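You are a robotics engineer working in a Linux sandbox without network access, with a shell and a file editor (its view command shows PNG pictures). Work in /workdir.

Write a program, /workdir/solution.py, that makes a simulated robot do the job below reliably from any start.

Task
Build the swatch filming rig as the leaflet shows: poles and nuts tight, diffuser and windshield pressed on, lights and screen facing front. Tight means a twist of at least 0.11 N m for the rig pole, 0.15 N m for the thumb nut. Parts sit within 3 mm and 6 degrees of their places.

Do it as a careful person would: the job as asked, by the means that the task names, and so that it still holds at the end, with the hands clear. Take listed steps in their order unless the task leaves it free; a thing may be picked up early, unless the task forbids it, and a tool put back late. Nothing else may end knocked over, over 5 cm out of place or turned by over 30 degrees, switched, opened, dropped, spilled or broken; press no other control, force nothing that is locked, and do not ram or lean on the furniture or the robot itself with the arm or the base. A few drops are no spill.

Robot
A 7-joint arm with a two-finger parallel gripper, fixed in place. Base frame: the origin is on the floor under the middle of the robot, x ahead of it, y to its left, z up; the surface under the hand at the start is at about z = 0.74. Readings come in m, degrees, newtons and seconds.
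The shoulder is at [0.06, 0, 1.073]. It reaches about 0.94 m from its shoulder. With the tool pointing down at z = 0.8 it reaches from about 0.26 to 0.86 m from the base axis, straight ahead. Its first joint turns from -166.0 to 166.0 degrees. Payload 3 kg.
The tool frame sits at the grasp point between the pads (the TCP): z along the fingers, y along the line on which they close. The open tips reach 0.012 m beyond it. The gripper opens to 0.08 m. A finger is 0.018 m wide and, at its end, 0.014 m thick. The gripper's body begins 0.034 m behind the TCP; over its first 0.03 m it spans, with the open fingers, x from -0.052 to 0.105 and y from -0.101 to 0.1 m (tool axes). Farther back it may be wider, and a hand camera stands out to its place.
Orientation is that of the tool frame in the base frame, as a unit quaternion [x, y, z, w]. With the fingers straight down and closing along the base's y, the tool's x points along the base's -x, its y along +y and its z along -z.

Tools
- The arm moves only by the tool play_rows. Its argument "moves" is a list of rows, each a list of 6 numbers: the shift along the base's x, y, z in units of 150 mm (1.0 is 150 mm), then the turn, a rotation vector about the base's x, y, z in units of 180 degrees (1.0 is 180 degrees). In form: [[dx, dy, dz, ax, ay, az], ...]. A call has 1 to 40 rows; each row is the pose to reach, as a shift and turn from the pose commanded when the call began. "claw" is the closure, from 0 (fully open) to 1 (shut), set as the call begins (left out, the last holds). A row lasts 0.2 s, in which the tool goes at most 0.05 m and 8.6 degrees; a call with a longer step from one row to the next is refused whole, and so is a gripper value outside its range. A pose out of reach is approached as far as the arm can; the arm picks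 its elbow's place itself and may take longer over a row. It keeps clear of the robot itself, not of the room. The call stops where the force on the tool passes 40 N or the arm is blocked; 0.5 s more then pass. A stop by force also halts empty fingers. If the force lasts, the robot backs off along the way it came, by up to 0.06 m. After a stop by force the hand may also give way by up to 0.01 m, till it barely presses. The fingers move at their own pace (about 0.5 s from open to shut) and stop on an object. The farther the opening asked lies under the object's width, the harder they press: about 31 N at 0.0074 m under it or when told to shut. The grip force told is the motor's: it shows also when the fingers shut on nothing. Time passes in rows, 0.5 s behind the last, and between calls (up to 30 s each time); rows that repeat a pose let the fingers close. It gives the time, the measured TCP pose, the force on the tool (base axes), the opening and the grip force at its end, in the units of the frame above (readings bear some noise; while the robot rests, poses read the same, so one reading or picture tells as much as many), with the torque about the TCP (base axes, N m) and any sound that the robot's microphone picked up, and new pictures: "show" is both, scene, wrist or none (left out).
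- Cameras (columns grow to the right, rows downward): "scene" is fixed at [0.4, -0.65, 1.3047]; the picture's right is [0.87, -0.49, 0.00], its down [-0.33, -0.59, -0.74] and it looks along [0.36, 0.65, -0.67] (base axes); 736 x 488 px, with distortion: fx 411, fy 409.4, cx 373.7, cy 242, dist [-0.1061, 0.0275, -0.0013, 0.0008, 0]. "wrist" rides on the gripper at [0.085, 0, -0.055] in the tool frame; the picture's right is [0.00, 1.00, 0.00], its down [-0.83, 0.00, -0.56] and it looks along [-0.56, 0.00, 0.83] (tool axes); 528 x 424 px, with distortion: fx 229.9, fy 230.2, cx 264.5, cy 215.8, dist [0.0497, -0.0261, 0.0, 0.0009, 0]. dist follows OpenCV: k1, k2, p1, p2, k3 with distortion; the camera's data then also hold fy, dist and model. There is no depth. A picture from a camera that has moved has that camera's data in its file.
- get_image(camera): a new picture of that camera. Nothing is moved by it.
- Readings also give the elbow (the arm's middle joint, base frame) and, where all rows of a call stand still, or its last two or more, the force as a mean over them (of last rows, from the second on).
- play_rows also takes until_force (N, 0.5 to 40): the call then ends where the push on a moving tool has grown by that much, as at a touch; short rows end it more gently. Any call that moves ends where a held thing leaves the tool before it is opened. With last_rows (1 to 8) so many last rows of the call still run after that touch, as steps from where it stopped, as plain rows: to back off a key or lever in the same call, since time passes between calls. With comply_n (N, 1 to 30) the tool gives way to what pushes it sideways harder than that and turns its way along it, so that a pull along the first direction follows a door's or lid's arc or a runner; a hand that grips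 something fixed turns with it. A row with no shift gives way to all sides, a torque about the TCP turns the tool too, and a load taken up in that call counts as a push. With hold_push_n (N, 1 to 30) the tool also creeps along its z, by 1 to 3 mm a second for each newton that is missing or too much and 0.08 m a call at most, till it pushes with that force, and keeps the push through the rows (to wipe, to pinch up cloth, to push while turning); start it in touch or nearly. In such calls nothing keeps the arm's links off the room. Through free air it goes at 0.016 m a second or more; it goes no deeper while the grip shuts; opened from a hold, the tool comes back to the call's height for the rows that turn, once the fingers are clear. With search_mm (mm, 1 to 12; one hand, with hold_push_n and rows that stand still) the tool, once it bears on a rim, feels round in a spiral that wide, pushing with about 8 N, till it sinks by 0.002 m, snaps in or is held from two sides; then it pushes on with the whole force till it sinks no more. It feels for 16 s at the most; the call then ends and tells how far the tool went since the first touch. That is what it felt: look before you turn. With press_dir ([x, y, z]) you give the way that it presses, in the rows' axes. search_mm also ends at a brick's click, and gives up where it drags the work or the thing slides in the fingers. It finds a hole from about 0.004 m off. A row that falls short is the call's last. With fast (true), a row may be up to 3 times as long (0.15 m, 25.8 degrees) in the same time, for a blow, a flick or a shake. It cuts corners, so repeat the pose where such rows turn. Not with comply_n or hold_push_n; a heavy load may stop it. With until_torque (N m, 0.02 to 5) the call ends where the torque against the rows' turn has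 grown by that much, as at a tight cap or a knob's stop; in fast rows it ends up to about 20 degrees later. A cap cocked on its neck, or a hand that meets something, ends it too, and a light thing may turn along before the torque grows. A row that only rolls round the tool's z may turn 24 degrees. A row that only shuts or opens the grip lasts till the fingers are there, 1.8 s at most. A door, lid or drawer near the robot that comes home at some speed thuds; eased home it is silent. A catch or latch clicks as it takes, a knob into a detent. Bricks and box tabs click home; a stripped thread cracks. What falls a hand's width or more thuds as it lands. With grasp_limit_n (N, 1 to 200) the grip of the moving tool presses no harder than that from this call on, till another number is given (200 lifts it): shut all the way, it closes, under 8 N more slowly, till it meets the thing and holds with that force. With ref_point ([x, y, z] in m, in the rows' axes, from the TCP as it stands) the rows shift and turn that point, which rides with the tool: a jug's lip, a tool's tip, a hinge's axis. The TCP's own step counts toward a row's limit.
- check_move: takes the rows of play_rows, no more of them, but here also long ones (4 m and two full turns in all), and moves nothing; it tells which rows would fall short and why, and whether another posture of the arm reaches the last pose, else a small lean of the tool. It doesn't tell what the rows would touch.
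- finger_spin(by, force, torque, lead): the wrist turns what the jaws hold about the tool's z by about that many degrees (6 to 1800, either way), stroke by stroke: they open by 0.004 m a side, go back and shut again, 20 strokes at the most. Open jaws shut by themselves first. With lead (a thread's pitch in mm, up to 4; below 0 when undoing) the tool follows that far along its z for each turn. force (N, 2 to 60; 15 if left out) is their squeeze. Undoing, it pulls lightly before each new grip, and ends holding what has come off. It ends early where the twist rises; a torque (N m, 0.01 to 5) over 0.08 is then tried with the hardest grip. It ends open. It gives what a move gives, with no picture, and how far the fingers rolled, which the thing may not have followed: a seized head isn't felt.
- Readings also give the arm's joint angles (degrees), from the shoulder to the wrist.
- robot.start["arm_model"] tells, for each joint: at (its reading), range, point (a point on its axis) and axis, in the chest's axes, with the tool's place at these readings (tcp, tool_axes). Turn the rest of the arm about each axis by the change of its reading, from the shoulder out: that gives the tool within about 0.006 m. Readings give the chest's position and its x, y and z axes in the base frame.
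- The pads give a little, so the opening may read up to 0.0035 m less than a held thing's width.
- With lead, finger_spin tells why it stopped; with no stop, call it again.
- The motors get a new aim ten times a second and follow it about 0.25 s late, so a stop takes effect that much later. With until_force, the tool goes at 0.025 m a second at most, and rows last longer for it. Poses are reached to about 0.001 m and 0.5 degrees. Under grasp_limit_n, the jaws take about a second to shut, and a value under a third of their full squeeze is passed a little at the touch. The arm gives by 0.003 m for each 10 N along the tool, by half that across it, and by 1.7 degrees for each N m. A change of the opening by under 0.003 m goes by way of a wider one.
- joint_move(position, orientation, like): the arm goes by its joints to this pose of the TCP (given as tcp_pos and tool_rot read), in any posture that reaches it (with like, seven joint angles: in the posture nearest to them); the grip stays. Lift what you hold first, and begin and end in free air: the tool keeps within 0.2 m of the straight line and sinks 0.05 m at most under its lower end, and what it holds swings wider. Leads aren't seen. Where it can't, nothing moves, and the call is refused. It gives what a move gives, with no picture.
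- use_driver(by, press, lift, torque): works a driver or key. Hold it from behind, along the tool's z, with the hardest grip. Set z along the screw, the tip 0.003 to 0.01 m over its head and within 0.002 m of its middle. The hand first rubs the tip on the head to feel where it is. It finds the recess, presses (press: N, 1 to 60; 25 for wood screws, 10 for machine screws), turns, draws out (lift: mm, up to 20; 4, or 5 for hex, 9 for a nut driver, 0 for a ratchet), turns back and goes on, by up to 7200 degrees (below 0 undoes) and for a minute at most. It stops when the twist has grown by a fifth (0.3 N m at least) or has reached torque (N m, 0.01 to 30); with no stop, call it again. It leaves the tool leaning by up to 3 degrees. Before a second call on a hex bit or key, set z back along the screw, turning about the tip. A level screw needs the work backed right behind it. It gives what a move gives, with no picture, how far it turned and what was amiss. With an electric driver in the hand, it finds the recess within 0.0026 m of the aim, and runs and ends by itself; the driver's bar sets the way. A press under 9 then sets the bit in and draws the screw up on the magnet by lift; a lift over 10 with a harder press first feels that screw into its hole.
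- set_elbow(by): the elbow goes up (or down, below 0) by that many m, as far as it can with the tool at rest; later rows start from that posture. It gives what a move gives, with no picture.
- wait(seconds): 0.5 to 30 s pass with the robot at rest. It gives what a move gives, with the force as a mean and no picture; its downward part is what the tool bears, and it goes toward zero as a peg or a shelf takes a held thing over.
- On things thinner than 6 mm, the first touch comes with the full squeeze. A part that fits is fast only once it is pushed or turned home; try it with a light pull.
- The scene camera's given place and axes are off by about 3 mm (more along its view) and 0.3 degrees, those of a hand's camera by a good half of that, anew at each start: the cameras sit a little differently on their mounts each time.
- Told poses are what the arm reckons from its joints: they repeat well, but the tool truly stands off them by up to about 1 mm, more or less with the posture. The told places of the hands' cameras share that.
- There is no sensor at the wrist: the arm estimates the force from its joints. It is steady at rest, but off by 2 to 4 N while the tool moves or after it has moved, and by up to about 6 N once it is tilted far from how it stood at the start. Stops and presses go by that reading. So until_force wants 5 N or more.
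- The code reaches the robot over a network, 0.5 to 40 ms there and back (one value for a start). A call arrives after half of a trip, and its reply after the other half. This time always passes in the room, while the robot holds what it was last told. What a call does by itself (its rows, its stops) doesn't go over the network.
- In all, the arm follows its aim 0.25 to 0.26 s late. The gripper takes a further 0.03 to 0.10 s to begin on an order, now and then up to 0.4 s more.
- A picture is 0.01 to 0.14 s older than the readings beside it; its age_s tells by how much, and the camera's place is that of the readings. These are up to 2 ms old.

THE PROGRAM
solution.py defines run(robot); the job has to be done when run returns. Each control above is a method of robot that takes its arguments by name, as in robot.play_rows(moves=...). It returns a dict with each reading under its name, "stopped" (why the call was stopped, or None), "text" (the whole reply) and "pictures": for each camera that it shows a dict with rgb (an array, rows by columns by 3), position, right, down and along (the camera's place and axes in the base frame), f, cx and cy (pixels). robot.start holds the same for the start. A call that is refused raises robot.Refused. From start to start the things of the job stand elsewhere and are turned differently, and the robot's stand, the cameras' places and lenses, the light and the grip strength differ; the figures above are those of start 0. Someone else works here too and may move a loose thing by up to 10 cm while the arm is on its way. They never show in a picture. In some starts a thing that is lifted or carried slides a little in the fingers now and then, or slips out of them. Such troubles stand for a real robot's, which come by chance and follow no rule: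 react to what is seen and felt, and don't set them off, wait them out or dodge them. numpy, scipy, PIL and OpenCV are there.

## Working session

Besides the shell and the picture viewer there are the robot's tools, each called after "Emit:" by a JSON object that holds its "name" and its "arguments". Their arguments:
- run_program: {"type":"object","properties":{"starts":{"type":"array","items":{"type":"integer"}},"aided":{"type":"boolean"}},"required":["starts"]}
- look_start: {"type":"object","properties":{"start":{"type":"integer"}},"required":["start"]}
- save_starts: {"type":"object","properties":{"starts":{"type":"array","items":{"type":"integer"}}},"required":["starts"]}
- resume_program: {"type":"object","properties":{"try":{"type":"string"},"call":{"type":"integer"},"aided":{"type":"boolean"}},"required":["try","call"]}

Start 0 reads:
t: 0.0
tcp_pos: [0.3718, -0.2228, 1.0657]
tool_rot: [0.0, 1.0, 0.0, 0.0]
wrist_force: [0.0, 0.0, 0.0]
moment: [0.0, 0.0, 0.0]
finger_gap: 0.08
grip_force: 0.1
joint angles: [-17.8, -30.0, -16.6, 148.1, -9.4, 61.3, -27.8]
elbow: [-0.0329, 0.005, 1.3861]
chest position: [-0.0, -0.0001, 1.0731]
chest axes: [[1.0, 0.0, 0.0], [0.0, 1.0, 0.0], [0.0, 0.0, 1.0]]
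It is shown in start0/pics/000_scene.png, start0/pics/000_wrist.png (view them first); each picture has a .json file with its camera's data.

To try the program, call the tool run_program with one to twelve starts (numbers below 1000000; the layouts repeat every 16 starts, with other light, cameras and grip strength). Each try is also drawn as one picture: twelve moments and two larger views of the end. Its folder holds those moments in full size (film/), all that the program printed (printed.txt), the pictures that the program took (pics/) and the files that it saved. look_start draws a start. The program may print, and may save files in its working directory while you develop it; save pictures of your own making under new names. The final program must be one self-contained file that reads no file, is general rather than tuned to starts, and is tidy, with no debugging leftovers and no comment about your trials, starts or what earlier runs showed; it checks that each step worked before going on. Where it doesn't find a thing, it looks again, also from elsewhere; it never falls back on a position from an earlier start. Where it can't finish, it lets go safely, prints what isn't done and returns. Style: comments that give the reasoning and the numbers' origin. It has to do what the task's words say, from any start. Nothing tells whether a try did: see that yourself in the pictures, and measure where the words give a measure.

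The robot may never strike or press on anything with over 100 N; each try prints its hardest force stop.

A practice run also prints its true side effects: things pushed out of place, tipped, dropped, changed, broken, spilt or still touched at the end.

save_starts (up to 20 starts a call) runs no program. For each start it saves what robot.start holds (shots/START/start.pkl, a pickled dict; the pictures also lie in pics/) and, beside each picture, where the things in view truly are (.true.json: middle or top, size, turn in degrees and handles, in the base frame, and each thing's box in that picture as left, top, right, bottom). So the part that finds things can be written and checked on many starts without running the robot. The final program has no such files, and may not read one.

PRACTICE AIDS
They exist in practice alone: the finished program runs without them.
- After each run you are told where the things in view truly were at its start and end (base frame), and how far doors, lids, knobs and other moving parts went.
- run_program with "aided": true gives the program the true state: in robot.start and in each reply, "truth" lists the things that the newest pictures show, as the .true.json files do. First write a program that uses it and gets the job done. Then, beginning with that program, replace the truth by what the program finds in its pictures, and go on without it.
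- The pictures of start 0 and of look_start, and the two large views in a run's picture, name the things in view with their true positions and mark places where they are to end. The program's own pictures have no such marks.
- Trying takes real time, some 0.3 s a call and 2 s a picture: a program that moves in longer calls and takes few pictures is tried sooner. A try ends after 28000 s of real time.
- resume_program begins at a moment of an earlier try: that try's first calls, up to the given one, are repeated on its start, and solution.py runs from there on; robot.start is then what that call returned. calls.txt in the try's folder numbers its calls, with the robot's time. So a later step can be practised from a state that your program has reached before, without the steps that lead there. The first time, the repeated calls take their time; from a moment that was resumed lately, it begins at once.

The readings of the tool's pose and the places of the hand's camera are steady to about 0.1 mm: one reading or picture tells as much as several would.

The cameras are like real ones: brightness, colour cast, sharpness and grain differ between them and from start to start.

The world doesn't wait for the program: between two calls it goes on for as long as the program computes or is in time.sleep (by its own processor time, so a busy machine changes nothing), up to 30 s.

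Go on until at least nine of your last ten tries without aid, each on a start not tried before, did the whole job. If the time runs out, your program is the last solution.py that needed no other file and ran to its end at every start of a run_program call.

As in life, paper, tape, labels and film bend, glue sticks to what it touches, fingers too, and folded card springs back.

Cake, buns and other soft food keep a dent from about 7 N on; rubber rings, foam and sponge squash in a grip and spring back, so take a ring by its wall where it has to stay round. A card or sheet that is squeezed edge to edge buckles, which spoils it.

```bash
cd /workdir; ls -laR . | head -50; cat start0/pics/*.json; nproc; free -g; python3 -V
```

```text
.:
total 16
drwxr-xr-x  4 agent agent 4096 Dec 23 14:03 .
drwxr-xr-x 22 root  root  4096 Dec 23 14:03 ..
drwxr-xr-x  2 agent agent 4096 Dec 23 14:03 pics
drwxr-xr-x  3 agent agent 4096 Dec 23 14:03 start0

./pics:
total 8
drwxr-xr-x 2 agent agent 4096 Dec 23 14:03 .
drwxr-xr-x 4 agent agent 4096 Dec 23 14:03 ..

./start0:
total 12
drwxr-xr-x 3 agent agent 4096 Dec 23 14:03 .
drwxr-xr-x 4 agent agent 4096 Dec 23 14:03 ..
drwxr-xr-x 2 agent agent 4096 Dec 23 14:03 pics

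./start0/pics:
total 756
drwxr-xr-x 2 agent agent   4096 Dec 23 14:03 .
drwxr-xr-x 3 agent agent   4096 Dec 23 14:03 ..
-rw-r--r-- 1 agent agent    271 Jan  1  1970 000_scene.json
-rw-r--r-- 1 agent agent 452773 Jan  1  1970 000_scene.png
-rw-r--r-- 1 agent agent    273 Jan  1  1970 000_wrist.json
-rw-r--r-- 1 agent agent 302106 Jan  1  1970 000_wrist.png
{"position": [0.4, -0.65, 1.3047], "right": [0.874, -0.486, 0.0], "down": [-0.3275, -0.5889, -0.7388], "along": [0.3591, 0.6457, -0.6739], "f": 411.0, "cx": 373.7, "cy": 242.0, "fy": 409.4, "dist": [-0.1061, 0.0275, -0.0013, 0.0008, 0], "model": "radial", "age_s": 0.034}{"position": [0.2868, -0.2239, 1.1207], "right": [-0.0001, 1.0, -0.0005], "down": [0.8273, 0.0004, 0.5617], "along": [0.5617, -0.0004, -0.8273], "f": 229.9, "cx": 264.5, "cy": 215.8, "fy": 230.2, "dist": [0.0497, -0.0261, 0.0, 0.0009, 0], "model": "radial", "age_s": 0.056}2
               total        used        free      shared  buff/cache   available
Mem:               3           0           3           0           0           3
Swap:              0           0           0
Python 3.13.15
```

View /workdir/start0/pics/000_scene.png

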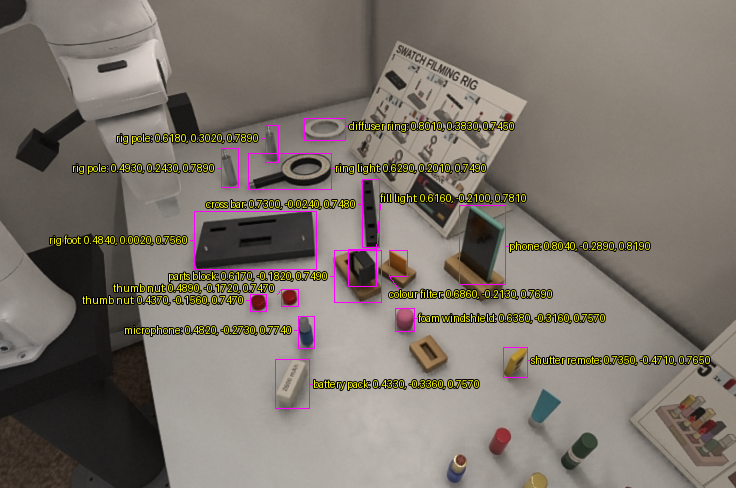

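View /workdir/start0/pics/000_wrist.png

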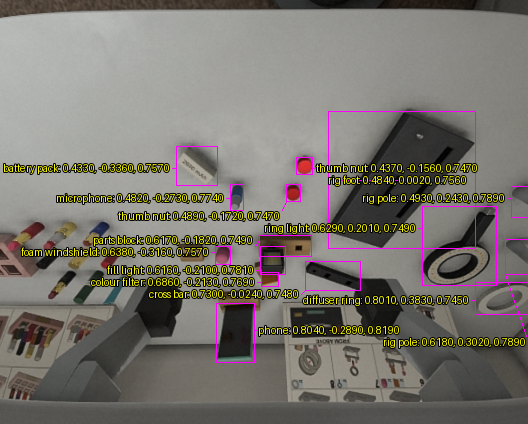

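Emit:
{"name": "save_starts", "arguments": {"starts": [0,1,2,3,4,5,6,7,8,9,10,11,12,13,14,15]}}

```text
shots/0: start.pkl, pics/000_scene.true.json, pics/000_wrist.true.json
shots/1: start.pkl, pics/000_scene.true.json, pics/000_wrist.true.json
shots/2: start.pkl, pics/000_scene.true.json, pics/000_wrist.true.json
shots/3: start.pkl, pics/000_scene.true.json, pics/000_wrist.true.json
shots/4: start.pkl, pics/000_scene.true.json, pics/000_wrist.true.json
shots/5: start.pkl, pics/000_scene.true.json, pics/000_wrist.true.json
shots/6: start.pkl, pics/000_scene.true.json, pics/000_wrist.true.json
shots/7: start.pkl, pics/000_scene.true.json, pics/000_wrist.true.json
shots/8: start.pkl, pics/000_scene.true.json, pics/000_wrist.true.json
shots/9: start.pkl, pics/000_scene.true.json, pics/000_wrist.true.json
shots/10: start.pkl, pics/000_scene.true.json, pics/000_wrist.true.json
shots/11: start.pkl, pics/000_scene.true.json, pics/000_wrist.true.json
shots/12: start.pkl, pics/000_scene.true.json, pics/000_wrist.true.json
shots/13: start.pkl, pics/000_scene.true.json, pics/000_wrist.true.json
shots/14: start.pkl, pics/000_scene.true.json, pics/000_wrist.true.json
shots/15: start.pkl, pics/000_scene.true.json, pics/000_wrist.true.json
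```

```bash
cd /workdir; ls -R shots/0; cat shots/0/pics/*scene*.true.json; pip list 2>/dev/null; which gcc g++ cc
```

```text
shots/0:
pics
start.pkl

shots/0/pics:
000_scene.json
000_scene.png
000_scene.true.json
000_wrist.json
000_wrist.png
000_wrist.true.json
{"time_s": 0.0, "things": [{"name": "rig foot", "centre": [0.484, 0.002, 0.756], "size": [0.23, 0.12, 0.033], "yaw": 160.0, "tilt": 0, "foot_top_z": [0.74, 0.773], "box": [194, 211, 316, 269]}, {"name": "cross bar", "centre": [0.73, -0.024, 0.748], "size": [0.22, 0.026, 0.016], "yaw": -115.0, "tilt": 0, "foot_top_z": [0.74, 0.756], "box": [362, 179, 379, 247]}, {"name": "ring light", "centre": [0.629, 0.201, 0.749], "size": [0.124, 0.209, 0.019], "yaw": -91.0, "tilt": 0, "foot_top_z": [0.74, 0.759], "box": [248, 153, 331, 189]}, {"name": "microphone", "centre": [0.482, -0.273, 0.774], "size": [0.021, 0.021, 0.068], "yaw": 20.0, "tilt": 0, "foot_top_z": [0.74, 0.808], "box": [298, 316, 314, 348]}, {"name": "fill light", "centre": [0.616, -0.21, 0.781], "size": [0.046, 0.03, 0.07], "yaw": -90.0, "tilt": 0, "foot_top_z": [0.746, 0.816], "box": [348, 249, 376, 286]}, {"name": "colour filter", "centre": [0.686, -0.213, 0.769], "size": [0.038, 0.003, 0.05], "yaw": -71.0, "tilt": 0, "foot_top_z": [0.744, 0.794], "box": [389, 250, 407, 276]}, {"name": "shutter remote", "centre": [0.735, -0.471, 0.765], "size": [0.03, 0.01, 0.05], "yaw": 7.0, "tilt": 0, "foot_top_z": [0.74, 0.79], "box": [503, 347, 527, 377]}, {"name": "battery pack", "centre": [0.433, -0.336, 0.757], "size": [0.06, 0.023, 0.034], "yaw": 45.0, "tilt": 0, "foot_top_z": [0.74, 0.774], "box": [275, 359, 309, 408]}, {"name": "phone", "centre": [0.804, -0.289, 0.819], "size": [0.074, 0.009, 0.146], "yaw": -84.0, "tilt": 0, "foot_top_z": [0.746, 0.892], "box":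 [459, 205, 505, 284]}, {"name": "rig pole", "centre": [0.493, 0.243, 0.789], "size": [0.022, 0.022, 0.099], "yaw": -57.0, "tilt": 0, "foot_top_z": [0.74, 0.839], "box": [221, 148, 238, 187]}, {"name": "rig pole", "centre": [0.618, 0.302, 0.789], "size": [0.022, 0.022, 0.099], "yaw": -93.0, "tilt": 0, "foot_top_z": [0.74, 0.839], "box": [265, 125, 278, 162]}, {"name": "thumb nut", "centre": [0.489, -0.172, 0.747], "size": [0.026, 0.026, 0.015], "yaw": -83.0, "tilt": 0, "foot_top_z": [0.74, 0.755], "box": [281, 289, 298, 306]}, {"name": "thumb nut", "centre": [0.437, -0.156, 0.747], "size": [0.026, 0.026, 0.015], "yaw": -66.0, "tilt": 0, "foot_top_z": [0.74, 0.755], "box": [250, 294, 266, 311]}, {"name": "diffuser ring", "centre": [0.801, 0.383, 0.745], "size": [0.118, 0.118, 0.011], "yaw": -57.0, "tilt": 0, "foot_top_z": [0.74, 0.751], "box": [304, 118, 345, 140]}, {"name": "foam windshield", "centre": [0.638, -0.316, 0.757], "size": [0.028, 0.028, 0.035], "yaw": -106.0, "tilt": 0, "foot_top_z": [0.74, 0.775], "box": [395, 308, 414, 331]}, {"name": "parts block", "centre": [0.617, -0.182, 0.749], "size": [0.11, 0.044, 0.018], "yaw": -90.0, "tilt": 0, "foot_top_z": [0.74, 0.758], "box": [334, 250, 381, 302]}]}which: no gcc in (/usr/local/sbin:/usr/local/bin:/usr/sbin:/usr/bin:/sbin:/bin)
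which: no g++ in (/usr/local/sbin:/usr/local/bin:/usr/sbin:/usr/bin:/sbin:/bin)
which: no cc in (/usr/local/sbin:/usr/local/bin:/usr/sbin:/usr/bin:/sbin:/bin)
```

```bash
cd /workdir; python3 -c "
import pickle,numpy,scipy,cv2
print(numpy.__version__,scipy.__version__,cv2.__version__)
s=pickle.load(open('shots/0/start.pkl','rb'))
for k,v in s.items():
    if k=='pictures':
        for c,p in v.items():
            print(c,{a:(b if a!='rgb' else b.shape) for a,b in p.items()})
    else: print(k,v)
"
python3 -c "
from PIL import Image
for g in range(4):
    W=Image.new('RGB',(736*2,488*2))
    for i in range(4):
        W.paste(Image.open(f'shots/{g*4+i}/pics/000_scene.png'),((i%2)*736,(i//2)*488))
    W.save(f'pics/sc{g}.png')
"; python3 -c "import matplotlib" ; python3 -c "import numba"; ls /usr/local/lib/python3.13/site-packages
```

```text
2.3.5 1.16.1 4.12.0
stopped None
text t: 0.0
tcp_pos: [0.3718, -0.2228, 1.0657]
tool_rot: [0.0, 1.0, 0.0, 0.0]
wrist_force: [0.0, 0.0, 0.0]
moment: [0.0, 0.0, 0.0]
finger_gap: 0.08
grip_force: 0.1
joint angles: [-17.8, -30.0, -16.6, 148.1, -9.4, 61.3, -27.8]
elbow: [-0.0329, 0.005, 1.3861]
chest position: [-0.0, -0.0001, 1.0731]
chest axes: [[1.0, 0.0, 0.0], [0.0, 1.0, 0.0], [0.0, 0.0, 1.0]]
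t 0.0
tcp_pos [0.3718, -0.2228, 1.0657]
tool_rot [0.0, 1.0, 0.0, 0.0]
wrist_force [0.0, 0.0, 0.0]
moment [0.0, 0.0, 0.0]
finger_gap 0.08
grip_force 0.1
joint angles [-17.8, -30.0, -16.6, 148.1, -9.4, 61.3, -27.8]
elbow [-0.0329, 0.005, 1.3861]
chest position [-0.0, -0.0001, 1.0731]
chest axes [[1.0, 0.0, 0.0], [0.0, 1.0, 0.0], [0.0, 0.0, 1.0]]
scene {'position': array([ 0.4   , -0.65  ,  1.3047]), 'right': array([ 0.874, -0.486,  0.   ]), 'down': array([-0.3275, -0.5889, -0.7388]), 'along': array([ 0.3591,  0.6457, -0.6739]), 'f': 411.0, 'cx': 373.7, 'cy': 242.0, 'fy': 409.4, 'dist': array([-0.1061,  0.0275, -0.0013,  0.0008,  0.    ]), 'model': 'radial', 'age_s': 0.034, 'rgb': (488, 736, 3)}
wrist {'position': array([ 0.2868, -0.2239,  1.1207]), 'right': array([-1.e-04,  1.e+00, -5.e-04]), 'down': array([8.273e-01, 4.000e-04, 5.617e-01]), 'along': array([ 5.617e-01, -4.000e-04, -8.273e-01]), 'f': 229.9, 'cx': 264.5, 'cy': 215.8, 'fy': 230.2, 'dist': array([ 0.0497, -0.0261,  0.    ,  0.0009,  0.    ]), 'model': 'radial', 'age_s': 0.056, 'rgb': (424, 528, 3)}
arm_model {'at': [-17.83, -30.03, -16.61, 148.07, -9.37, 61.27, -27.79], 'range': [[-164.0, 164.0], [-99.0, 99.0], [-164.0, 164.0], [6.0, 174.0], [-164.0, 164.0], [-33.0, 179.0], [-209.0, 119.0]], 'point': [[0.06, 0.0, 0.0], [0.06, 0.0, 0.0], [-0.0905, 0.0484, 0.2736], [-0.0326, 0.005, 0.3132], [0.2937, -0.1819, 0.1997], [0.2937, -0.1819, 0.1997], [0.3715, -0.2229, 0.0927]], 'axis': [[0.0, 0.0, 1.0], [0.3062, 0.952, 0.0], [-0.4764, 0.1532, 0.8658], [0.529, 0.8365, 0.143], [0.7757, -0.4083, -0.4812], [0.4659, 0.8848, 0.0003], [-0.0004, 0.0005, -1.0]], 'slides': [False, False, False, False, False, False, False], 'tcp': [0.3715, -0.2228, -0.0073], 'tool_axes': [[-1.0, -0.0004, 0.0004], [-0.0004, 1.0, 0.0005], [-0.0004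, 0.0005, -1.0]]}Traceback (most recent call last):
  File "<string>", line 1, in <module>
    import matplotlib
ModuleNotFoundError: No module named 'matplotlib'
Traceback (most recent call last):
  File "<string>", line 1, in <module>
    import numba
ModuleNotFoundError: No module named 'numba'
```

View /workdir/pics/sc0.png

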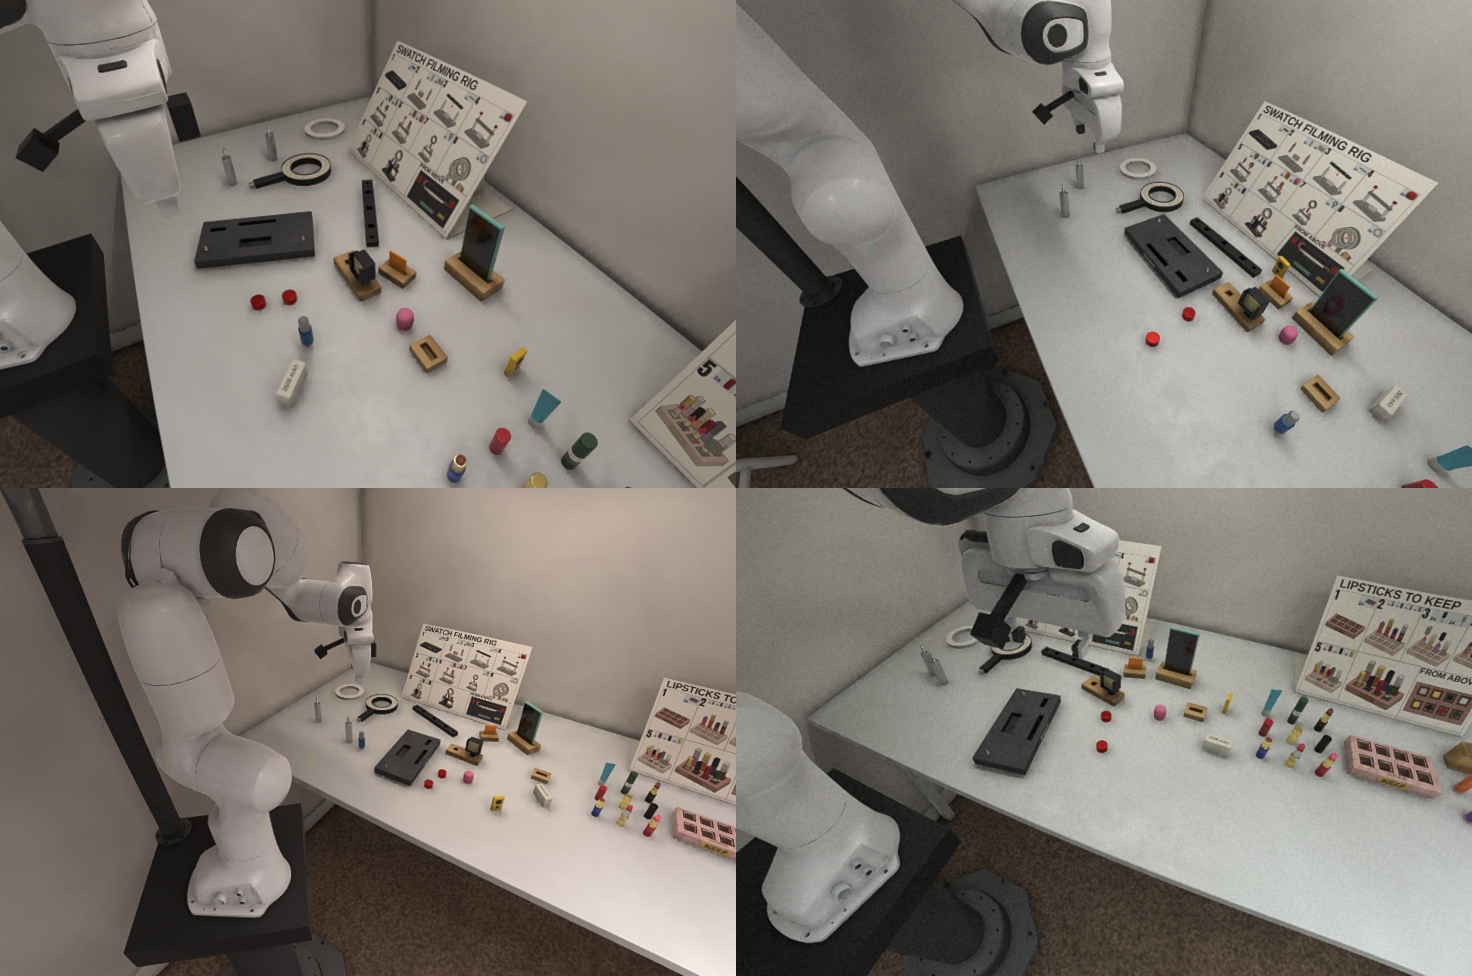

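View /workdir/pics/sc1.png

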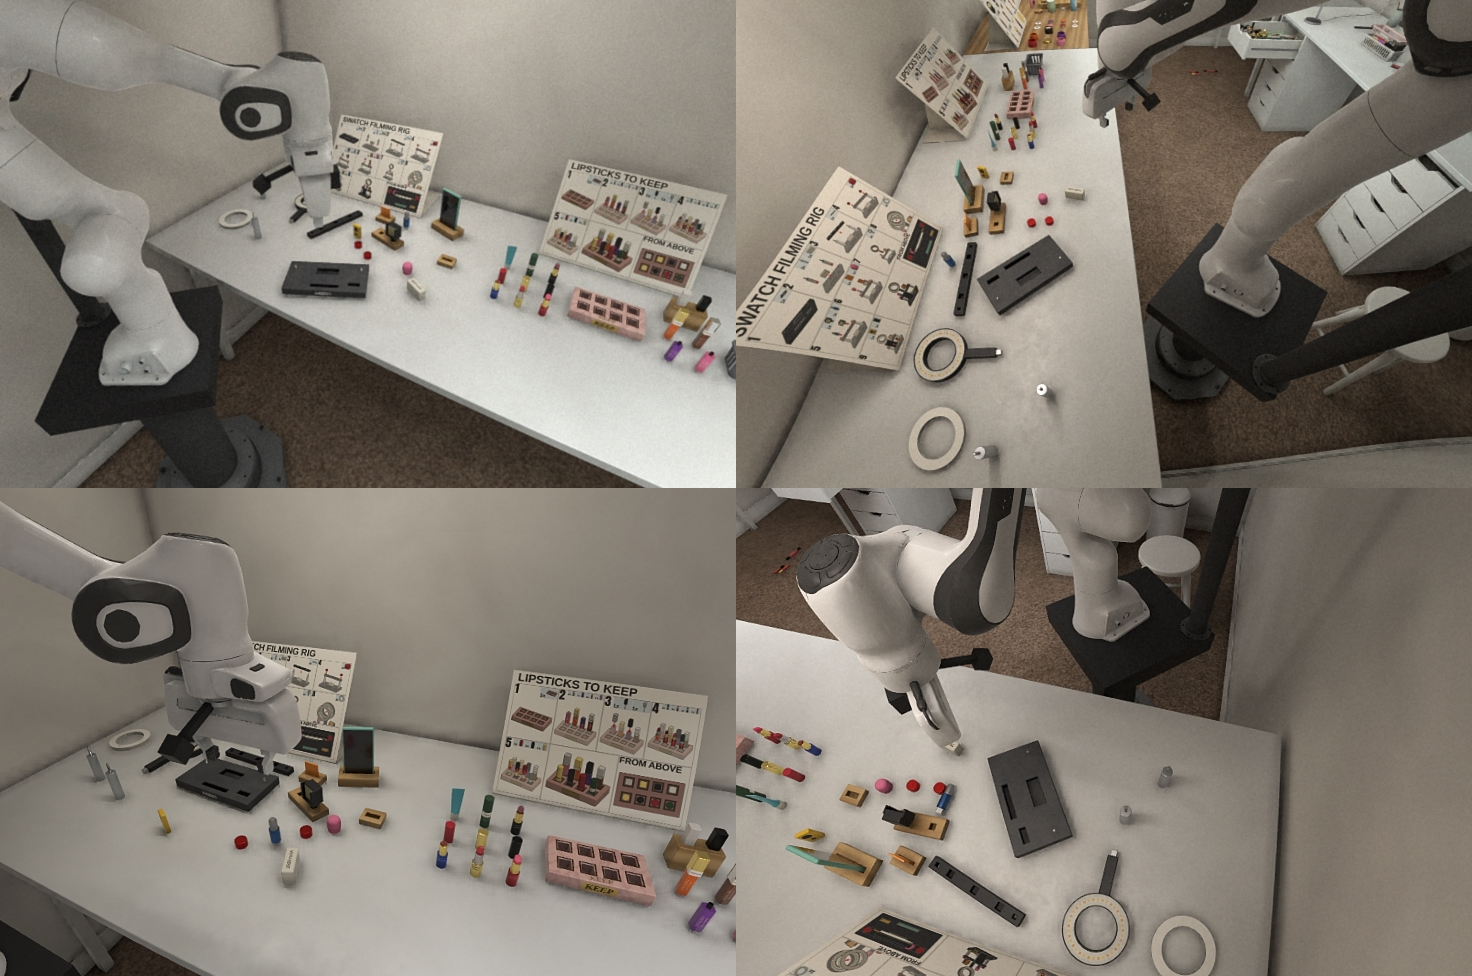

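View /workdir/pics/sc2.png

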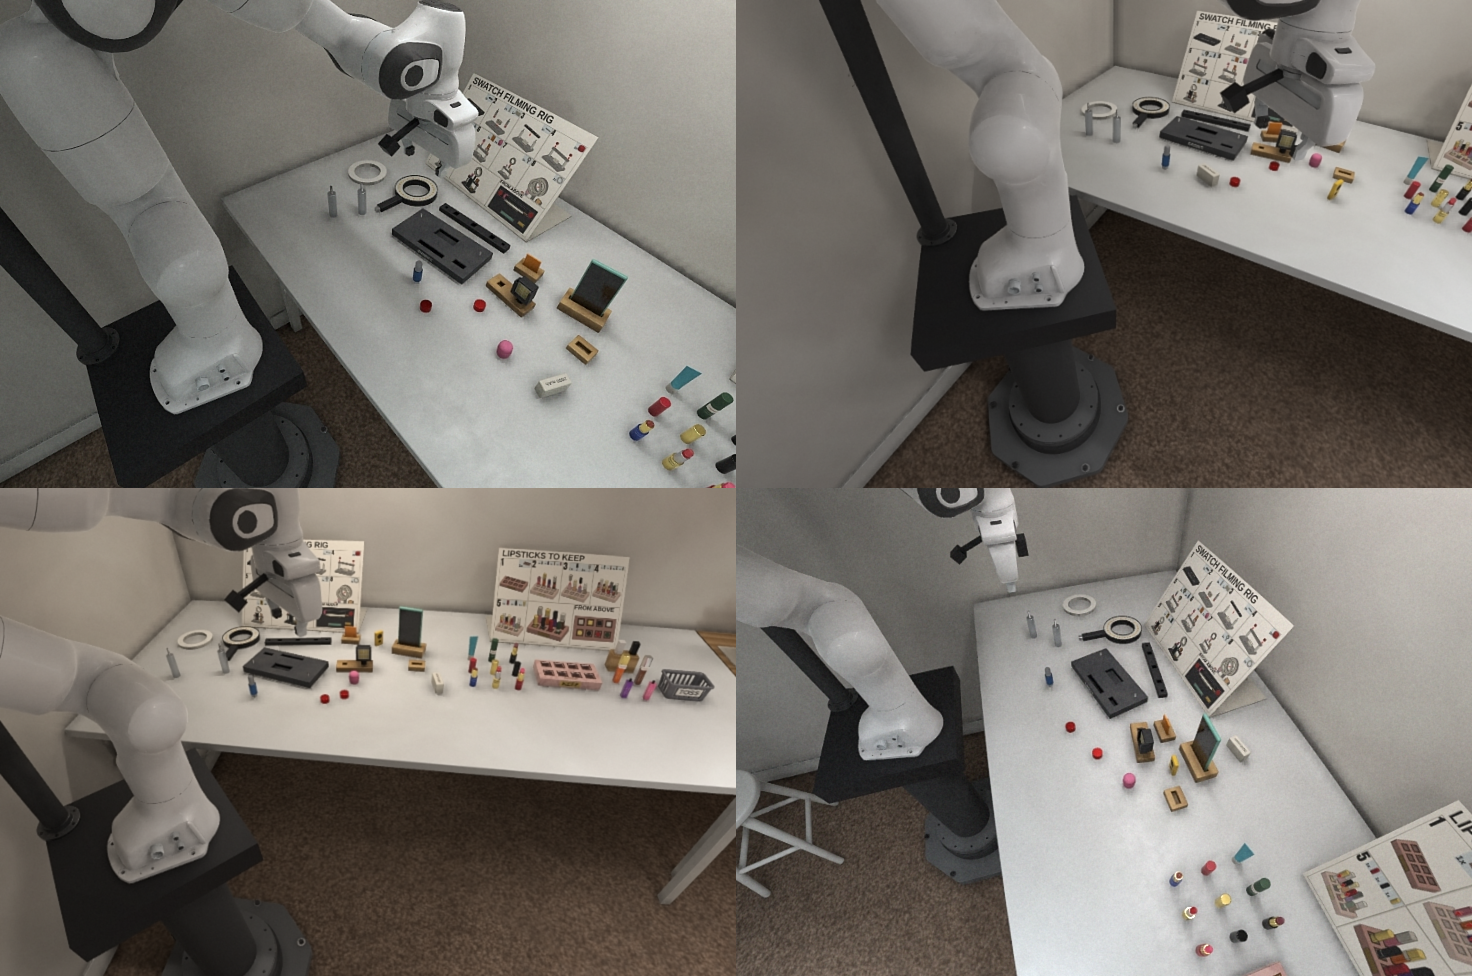

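View /workdir/pics/sc3.png

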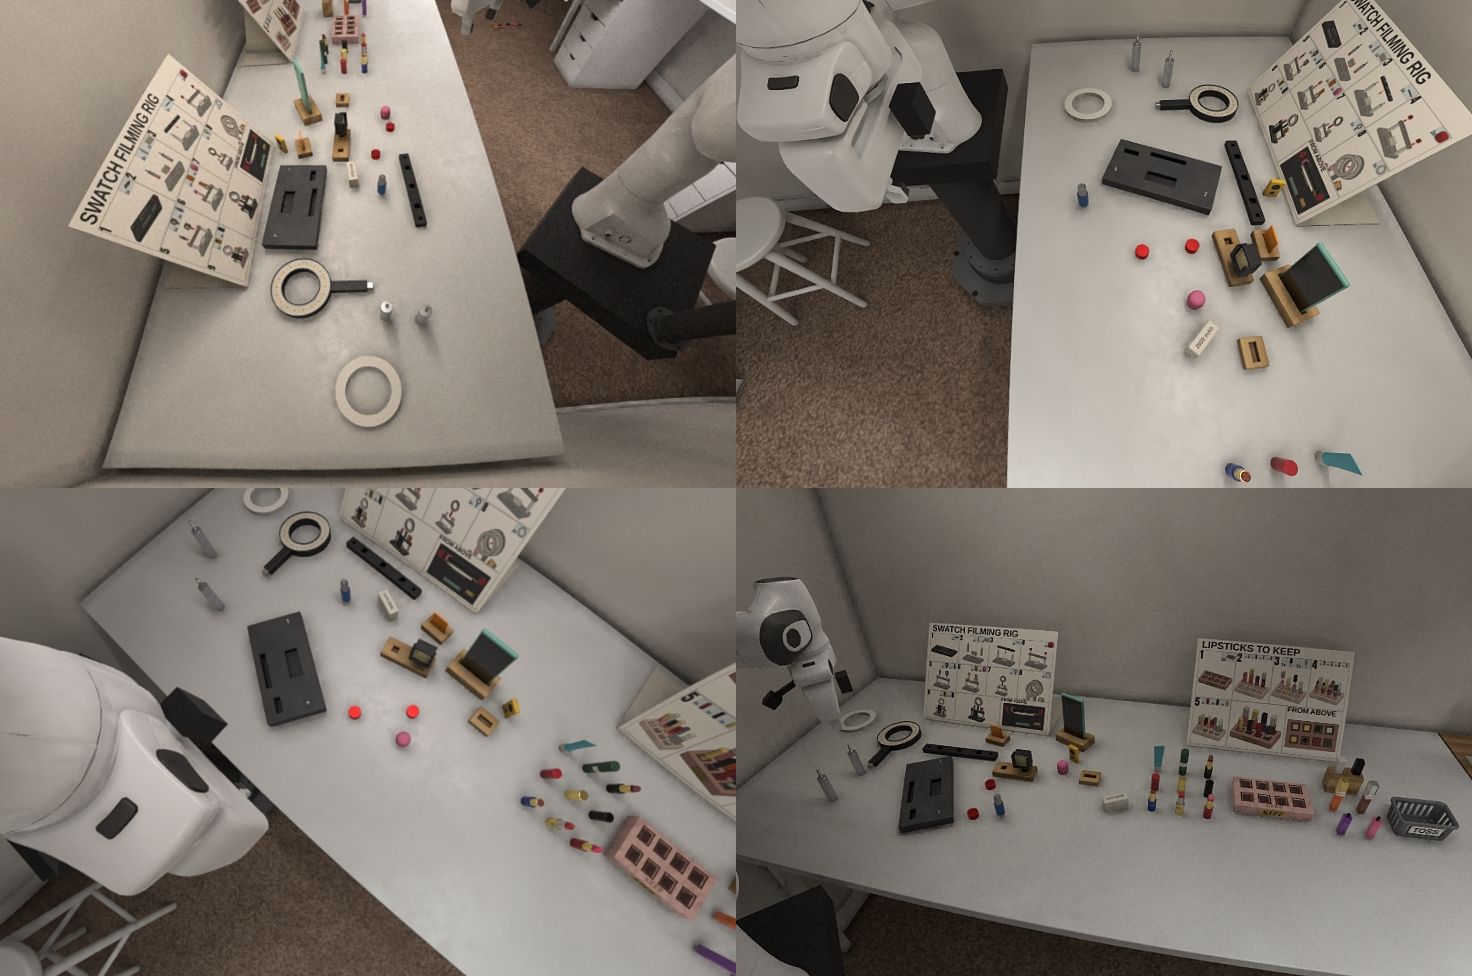

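```bash
cd /workdir; cat > tab.py <<'E'
import json,pickle,numpy as np
D={}
for i in range(16):
    th=[]
    for c in('scene','wrist'):
        for t in json.load(open(f'shots/{i}/pics/000_{c}.true.json'))['things']:
            if not any(u['name']==t['name'] and u['centre']==t['centre'] for u in th): th.append(t)
    for t in th: D.setdefault(t['name'],[]).append((i,t))
    s=pickle.load(open(f'shots/{i}/start.pkl','rb'))
    w=s['pictures']['wrist'];c=s['pictures']['scene']
    print(i,s['tcp_pos'],s['tool_rot'],s['chest position'],w['rgb'].shape,w['f'],np.round(w['position']-s['tcp_pos'],3),w['along'].round(2),c['position'],c['f'])
for n,l in D.items():
    print(n,set(tuple(t['size']) for i,t in l),set(tuple(t['foot_top_z']) for i,t in l), set(k for i,t in l for k in t))
    print('   ',' '.join(f"{i}:({t['centre'][0]:.2f},{t['centre'][1]:.2f},{t['yaw']:.0f})" for i,t in l))
E
python3 tab.py
```

```text
0 [0.3718, -0.2228, 1.0657] [0.0, 1.0, 0.0, 0.0] [-0.0, -0.0001, 1.0731] (424, 528, 3) 229.9 [-0.085 -0.001  0.055] [ 0.56 -0.   -0.83] [ 0.4    -0.65    1.3047] 411.0
1 [0.4773, 0.0884, 0.9953] [0.0, 1.0, 0.0, 0.0] [-0.0002, 0.0001, 1.0732] (424, 528, 3) 229.9 [-0.086 -0.001  0.055] [ 0.56 -0.   -0.83] [ 0.22   -0.5     1.3046] 329.5
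2 [0.3528, 0.4045, 1.0279] [0.0, 1.0, 0.0, -0.001] [0.0, 0.0001, 1.0732] (424, 528, 3) 229.9 [-0.084  0.001  0.055] [ 0.56 -0.   -0.83] [ 0.22   -0.5     1.4647] 364.0
3 [0.3539, -0.2855, 1.0705] [-0.001, 1.0, 0.0, -0.001] [0.0001, -0.0, 1.073] (424, 528, 3) 229.9 [-0.085 -0.001  0.055] [ 0.56  0.   -0.83] [ 0.05   -0.5     1.3047] 322.0
4 [0.4476, 0.0038, 1.076] [0.0, 1.0, 0.001, -0.001] [-0.0, 0.0, 1.0731] (424, 528, 3) 229.9 [-0.086 -0.001  0.054] [ 0.56 -0.   -0.83] [ 0.4    -0.65    1.4651] 379.6
5 [0.4622, -0.0017, 1.0444] [0.0, 1.0, 0.0, -0.001] [-0.0, 0.0001, 1.0731] (424, 528, 3) 229.9 [-0.085  0.001  0.055] [ 0.56  0.   -0.83] [0.05   0.5    1.4652] 297.6
6 [0.4012, -0.319, 1.0188] [0.0, 1.0, 0.0, 0.0] [-0.0001, -0.0001, 1.073] (424, 528, 3) 229.9 [-0.085  0.001  0.055] [ 0.56 -0.   -0.83] [ 0.05   -0.65    1.3046] 380.6
7 [0.4926, 0.2584, 0.9877] [0.0, 1.0, 0.0, 0.0] [-0.0001, -0.0, 1.0731] (424, 528, 3) 229.9 [-0.085 -0.001  0.055] [ 0.56  0.   -0.83] [0.4    0.65   1.4647] 346.5
8 [0.5388, -0.0229, 1.0215] [-0.001, 1.0, 0.0, 0.0] [-0.0001, -0.0001, 1.0731] (424, 528, 3) 229.9 [-0.086 -0.001  0.054] [ 0.56  0.   -0.83] [ 0.05   -0.5     1.4646] 403.1
9 [0.4254, -0.0882, 1.0316] [0.0, 1.0, 0.0, 0.0] [0.0, -0.0002, 1.0731] (424, 528, 3) 229.9 [-0.086 -0.     0.055] [ 0.56 -0.   -0.83] [ 0.05   -0.5     1.3047] 374.8
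10 [0.3788, 0.0388, 1.0851] [0.0, 1.0, 0.0, 0.0] [0.0, 0.0, 1.073] (424, 528, 3) 229.9 [-0.086 -0.     0.055] [ 0.56  0.   -0.83] [ 0.05   -0.65    1.4646] 431.8
11 [0.3928, 0.1187, 1.0489] [0.001, 1.0, 0.0, 0.0] [-0.0, -0.0001, 1.073] (424, 528, 3) 229.9 [-0.084 -0.001  0.055] [ 0.56  0.   -0.83] [ 0.4    -0.65    1.4647] 343.3
12 [0.5132, 0.0198, 1.0328] [0.0, 1.0, 0.0, 0.0] [0.0002, -0.0002, 1.0732] (424, 528, 3) 229.9 [-0.086  0.     0.054] [ 0.56  0.   -0.83] [0.22   0.65   1.3051] 283.9
13 [0.1865, -0.3847, 1.0324] [-0.001, 1.0, 0.0, 0.0] [0.0002, 0.0001, 1.0731] (424, 528, 3) 229.9 [-0.084  0.001  0.055] [ 0.56  0.   -0.83] [ 0.4    -0.65    1.3046] 331.4
14 [0.3022, -0.3578, 1.0328] [0.0, 1.0, 0.0, 0.0] [0.0, -0.0001, 1.073] (424, 528, 3) 229.9 [-0.084 -0.001  0.055] [ 0.56 -0.   -0.83] [ 0.4    -0.5     1.3047] 284.1
15 [0.3071, 0.41, 1.0039] [0.0, 1.0, 0.0, 0.0] [0.0, -0.0001, 1.0731] (424, 528, 3) 229.9 [-0.084 -0.     0.055] [ 0.56  0.   -0.83] [ 0.4    -0.5     1.4647] 415.1
rig foot {(0.23, 0.12, 0.033)} {(0.74, 0.773)} {'yaw', 'box', 'name', 'foot_top_z', 'centre', 'size', 'tilt'}
    0:(0.48,0.00,160) 1:(0.60,-0.08,-89) 2:(0.50,0.35,49) 3:(0.43,-0.12,9) 4:(0.47,0.15,-19) 5:(0.46,0.37,80) 6:(0.63,-0.06,-93) 7:(0.45,0.38,82) 8:(0.61,-0.04,-84) 9:(0.58,0.38,-48) 10:(0.51,0.38,120) 11:(0.59,0.00,-77) 12:(0.62,0.49,-48) 13:(0.54,-0.21,156) 14:(0.46,-0.20,-123) 15:(0.43,0.36,-107)
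cross bar {(0.22, 0.026, 0.016)} {(0.74, 0.756)} {'yaw', 'box', 'name', 'foot_top_z', 'centre', 'size', 'tilt'}
    0:(0.73,-0.02,-115) 1:(0.73,-0.12,-86) 2:(0.65,0.53,113) 3:(0.70,-0.12,-97) 4:(0.54,0.43,-154) 5:(0.57,0.49,-44) 6:(0.74,-0.07,-96) 7:(0.62,0.50,-59) 8:(0.73,-0.04,94) 9:(0.67,0.47,-42) 10:(0.62,0.49,-37) 11:(0.74,0.02,-98) 12:(0.45,0.26,141) 13:(0.72,-0.23,-90) 14:(0.78,-0.19,-93) 15:(0.55,0.47,-44)
ring light {(0.124, 0.209, 0.019)} {(0.74, 0.759)} {'yaw', 'box', 'name', 'foot_top_z', 'centre', 'size', 'tilt'}
    0:(0.63,0.20,-91) 1:(0.67,0.12,-90) 2:(0.46,0.65,-48) 3:(0.66,0.10,-92) 4:(0.46,0.56,-37) 5:(0.41,0.62,-45) 6:(0.69,0.18,-94) 7:(0.42,0.64,-45) 8:(0.67,0.17,-90) 9:(0.47,0.57,-40) 10:(0.45,0.61,-45) 11:(0.67,0.21,-90) 12:(0.42,0.59,-45) 13:(0.67,0.01,-90) 14:(0.69,0.02,-87) 15:(0.39,0.62,-45)
microphone {(0.021, 0.021, 0.068)} {(0.74, 0.808), (0.736, 0.765)} {'yaw', 'box', 'name', 'foot_top_z', 'centre', 'size', 'tilt'}
    0:(0.48,-0.27,20) 1:(0.53,-0.49,-82) 2:(0.37,0.42,117) 3:(0.81,-0.31,-13) 4:(0.77,0.35,130) 5:(0.64,0.49,98) 6:(0.50,-0.28,-3) 7:(0.61,0.29,-46) 8:(0.49,-0.09,-40) 9:(0.41,0.27,116) 10:(0.38,0.32,-62) 11:(0.44,0.05,121) 12:(0.50,0.33,-16) 13:(0.37,-0.27,-168) 14:(0.66,-0.19,-147) 15:(0.56,0.19,176)
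fill light {(0.046, 0.03, 0.07)} {(0.746, 0.816)} {'yaw', 'box', 'name', 'foot_top_z', 'centre', 'size', 'tilt'}
    0:(0.62,-0.21,-90) 1:(0.63,-0.30,-90) 2:(0.69,0.30,-46) 3:(0.61,-0.27,-106) 4:(0.70,0.27,-62) 5:(0.69,0.29,-41) 6:(0.62,-0.30,-120) 7:(0.69,0.30,-40) 8:(0.63,-0.28,-92) 9:(0.75,0.24,-38) 10:(0.70,0.24,-38) 11:(0.61,-0.24,-100) 12:(0.71,0.26,-47) 13:(0.65,-0.44,-85) 14:(0.65,-0.41,-77) 15:(0.66,0.29,-45)
colour filter {(0.038, 0.003, 0.05)} {(0.744, 0.794)} {'yaw', 'box', 'name', 'foot_top_z', 'centre', 'size', 'tilt'}
    0:(0.69,-0.21,-71) 1:(0.73,-0.29,-88) 2:(0.80,0.40,-16) 3:(0.73,-0.30,-75) 4:(0.72,0.42,-50) 5:(0.71,0.38,-33) 6:(0.72,-0.24,-97) 7:(0.72,0.38,-52) 8:(0.72,-0.23,-84) 9:(0.79,0.33,-21) 10:(0.77,0.40,-45) 11:(0.69,-0.20,-92) 12:(0.76,0.36,-31) 13:(0.72,-0.39,-91) 14:(0.74,-0.38,-93) 15:(0.66,0.47,-56)
shutter remote {(0.03, 0.01, 0.05)} {(0.74, 0.79)} {'yaw', 'box', 'name', 'foot_top_z', 'centre', 'size', 'tilt'}
    0:(0.73,-0.47,7) 1:(0.78,-0.25,83) 2:(0.67,0.09,-7) 3:(0.68,-0.55,-6) 4:(0.60,0.34,-56) 5:(0.86,0.22,-151) 6:(0.45,-0.04,-118) 7:(0.89,0.23,178) 8:(0.83,-0.36,111) 9:(0.77,0.04,-163) 10:(0.82,0.32,-4) 11:(0.66,-0.31,84) 12:(0.80,0.40,-176) 13:(0.77,-0.27,-12) 14:(0.69,-0.61,52) 15:(0.80,0.27,105)
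battery pack {(0.06, 0.023, 0.034)} {(0.74, 0.774)} {'yaw', 'box', 'name', 'foot_top_z', 'centre', 'size', 'tilt'}
    0:(0.43,-0.34,45) 1:(0.72,-0.56,-176) 2:(0.82,0.10,-94) 3:(0.55,-0.55,-92) 4:(0.70,0.04,-75) 5:(0.56,0.08,30) 6:(0.45,-0.34,21) 7:(0.56,0.18,-55) 8:(0.52,-0.45,157) 9:(0.50,0.19,-75) 10:(0.81,0.03,57) 11:(0.84,-0.31,100) 12:(0.58,0.34,-38) 13:(0.56,-0.56,43) 14:(0.71,-0.27,66) 15:(0.79,0.07,163)
phone {(0.074, 0.009, 0.146)} {(0.746, 0.892)} {'yaw', 'box', 'name', 'foot_top_z', 'centre', 'size', 'tilt'}
    0:(0.80,-0.29,-84) 1:(0.75,-0.40,-89) 2:(0.90,0.34,-77) 3:(0.75,-0.41,-92) 4:(0.90,0.30,-67) 5:(0.79,0.31,-38) 6:(0.77,-0.35,-71) 7:(0.83,0.33,-49) 8:(0.72,-0.38,-79) 9:(0.93,0.27,-54) 10:(0.87,0.23,-57) 11:(0.73,-0.31,-90) 12:(0.87,0.25,-21) 13:(0.73,-0.49,-75) 14:(0.70,-0.51,-91) 15:(0.84,0.34,-68)
rig pole {(0.022, 0.022, 0.099)} {(0.74, 0.839)} {'yaw', 'box', 'name', 'foot_top_z', 'centre', 'size', 'tilt'}
    0:(0.49,0.24,-57) 0:(0.62,0.30,-93) 1:(0.43,0.17,-68) 1:(0.52,0.27,-66) 2:(0.33,0.47,-6) 2:(0.24,0.62,-24) 3:(0.51,0.23,-59) 3:(0.49,0.17,-129) 4:(0.28,0.43,-30) 4:(0.30,0.69,-76) 5:(0.20,0.53,-81) 5:(0.20,0.69,-66) 6:(0.49,0.16,-77) 6:(0.52,0.28,-111) 7:(0.18,0.50,-11) 7:(0.29,0.52,-22) 8:(0.53,0.19,-99) 8:(0.46,0.23,-59) 9:(0.26,0.50,-78) 9:(0.33,0.44,-75) 10:(0.36,0.49,-68) 10:(0.23,0.56,-49) 11:(0.42,0.28,-103) 11:(0.49,0.21,-104) 12:(0.29,0.54,-29) 12:(0.24,0.50,-75) 13:(0.60,0.10,-76) 13:(0.53,0.17,-120) 14:(0.47,0.03,-114) 14:(0.55,0.16,-104) 15:(0.29,0.54,-22) 15:(0.21,0.48,-39)
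thumb nut {(0.026, 0.026, 0.015)} {(0.74, 0.755)} {'yaw', 'box', 'name', 'foot_top_z', 'centre', 'size', 'tilt'}
    0:(0.49,-0.17,-83) 0:(0.44,-0.16,-66) 1:(0.44,-0.26,-107) 1:(0.53,-0.24,-77) 2:(0.58,0.25,-70) 2:(0.52,0.21,-33) 3:(0.54,-0.29,-106) 3:(0.45,-0.32,-90) 4:(0.59,0.29,-68) 4:(0.61,0.23,92) 5:(0.58,0.25,-32) 5:(0.55,0.21,148) 6:(0.47,-0.21,-83) 6:(0.55,-0.32,-67) 7:(0.61,0.26,-34) 7:(0.66,0.23,-74) 8:(0.46,-0.16,119) 8:(0.55,-0.23,-116) 9:(0.56,0.16,-51) 9:(0.70,0.19,-65) 10:(0.52,0.17,-40) 10:(0.57,0.16,-42) 11:(0.46,-0.12,105) 11:(0.50,-0.22,-92) 12:(0.60,0.24,-34) 12:(0.64,0.14,-10) 13:(0.48,-0.39,-67) 13:(0.57,-0.38,-99) 14:(0.48,-0.38,-95) 14:(0.56,-0.46,-84) 15:(0.57,0.30,-172) 15:(0.50,0.23,-79)
diffuser ring {(0.118, 0.118, 0.011)} {(0.74, 0.751)} {'yaw', 'box', 'name', 'foot_top_z', 'centre', 'size', 'tilt'}
    0:(0.80,0.38,-57) 1:(0.73,0.28,23) 2:(0.38,0.81,-110) 3:(0.69,0.27,17) 4:(0.20,0.56,-162) 5:(0.30,0.76,-136) 6:(0.70,0.38,-42) 7:(0.33,0.79,-7) 8:(0.65,0.33,-87) 9:(0.33,0.64,45) 10:(0.35,0.74,-26) 11:(0.61,0.40,64) 12:(0.22,0.66,173) 13:(0.40,0.03,13) 14:(0.76,0.19,-61) 15:(0.32,0.82,97)
foam windshield {(0.028, 0.028, 0.035)} {(0.74, 0.775)} {'yaw', 'box', 'name', 'foot_top_z', 'centre', 'size', 'tilt'}
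    0:(0.64,-0.32,-106) 1:(0.67,-0.38,-133) 2:(0.64,0.21,-18) 3:(0.59,-0.41,-80) 4:(0.70,0.14,107) 5:(0.62,0.16,-38) 6:(0.58,-0.37,-1) 7:(0.72,0.20,-46) 8:(0.51,-0.34,69) 9:(0.82,0.18,-87) 10:(0.64,0.20,-52) 11:(0.55,-0.32,-139) 12:(0.69,0.11,-31) 13:(0.56,-0.49,-118) 14:(0.50,-0.48,-96) 15:(0.75,0.25,-65)
parts block {(0.11, 0.044, 0.018)} {(0.74, 0.758)} {'yaw', 'box', 'name', 'foot_top_z', 'centre', 'size', 'tilt'}
    0:(0.62,-0.18,-90) 2:(0.68,0.32,-46) 3:(0.62,-0.25,-106) 6:(0.63,-0.28,-120) 7:(0.67,0.32,-40) 8:(0.63,-0.25,-92) 12:(0.69,0.28,-47) 14:(0.64,-0.38,-77) 15:(0.65,0.31,-45)
```

Emit:
{"name": "look_start", "arguments": {"start": 13}}

```text
t: 0.0
tcp_pos: [0.1865, -0.3847, 1.0324]
tool_rot: [-0.001, 1.0, 0.0, 0.0]
wrist_force: [0.0, 0.0, 0.0]
moment: [0.0, 0.0, 0.0]
finger_gap: 0.08
grip_force: 0.1
joint angles: [-70.1, -22.1, -1.6, 147.9, -0.8, 54.2, -71.3]
elbow: [0.043, 0.0391, 1.397]
chest position: [0.0002, 0.0001, 1.0731]
chest axes: [[1.0, 0.0004, 0.0], [-0.0004, 1.0, 0.0], [0.0, 0.0, 1.0]]
pictures: runs/002_start13/pics/000_scene.png, runs/002_start13/pics/000_wrist.png
```

View /workdir/runs/002_start13/pics/000_scene.png

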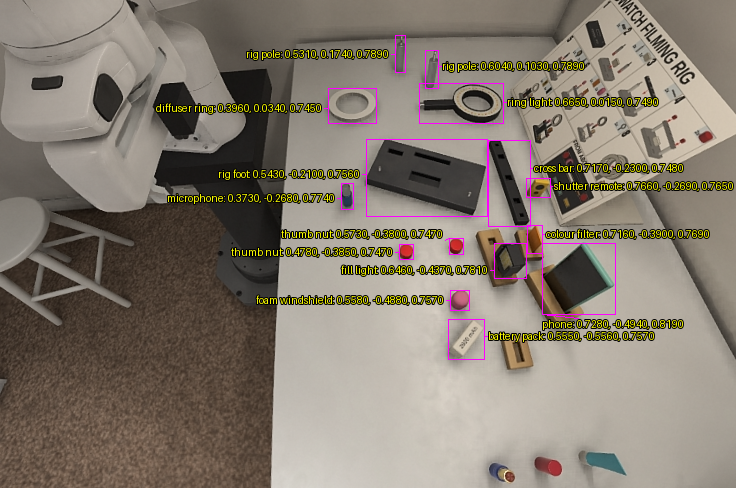

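```bash
cd /workdir; grep -l '0.736, 0.765' shots/*/pics/*.true.json; grep -oh '{"name": "microphone[^}]*0.736, 0.765[^}]*}' shots/*/pics/*.true.json; python3 -c "
from PIL import Image
for g in range(2):
    W=Image.new('RGB',(528*3,424*3))
    for i in range(8):
        W.paste(Image.open(f'shots/{g*8+i}/pics/000_wrist.png'),((i%3)*528,(i//3)*424))
    W.save(f'pics/wr{g}.png')
"
```

```text
shots/7/pics/000_scene.true.json
shots/7/pics/000_wrist.true.json
{"name": "microphone", "centre": [0.607, 0.293, 0.75], "size": [0.021, 0.021, 0.068], "yaw": -46.0, "tilt": 90, "foot_top_z": [0.736, 0.765], "box": [199, 295, 219, 327]}
{"name": "microphone", "centre": [0.607, 0.293, 0.75], "size": [0.021, 0.021, 0.068], "yaw": -46.0, "tilt": 90, "foot_top_z": [0.736, 0.765], "box": [270, 198, 305, 231]}
```

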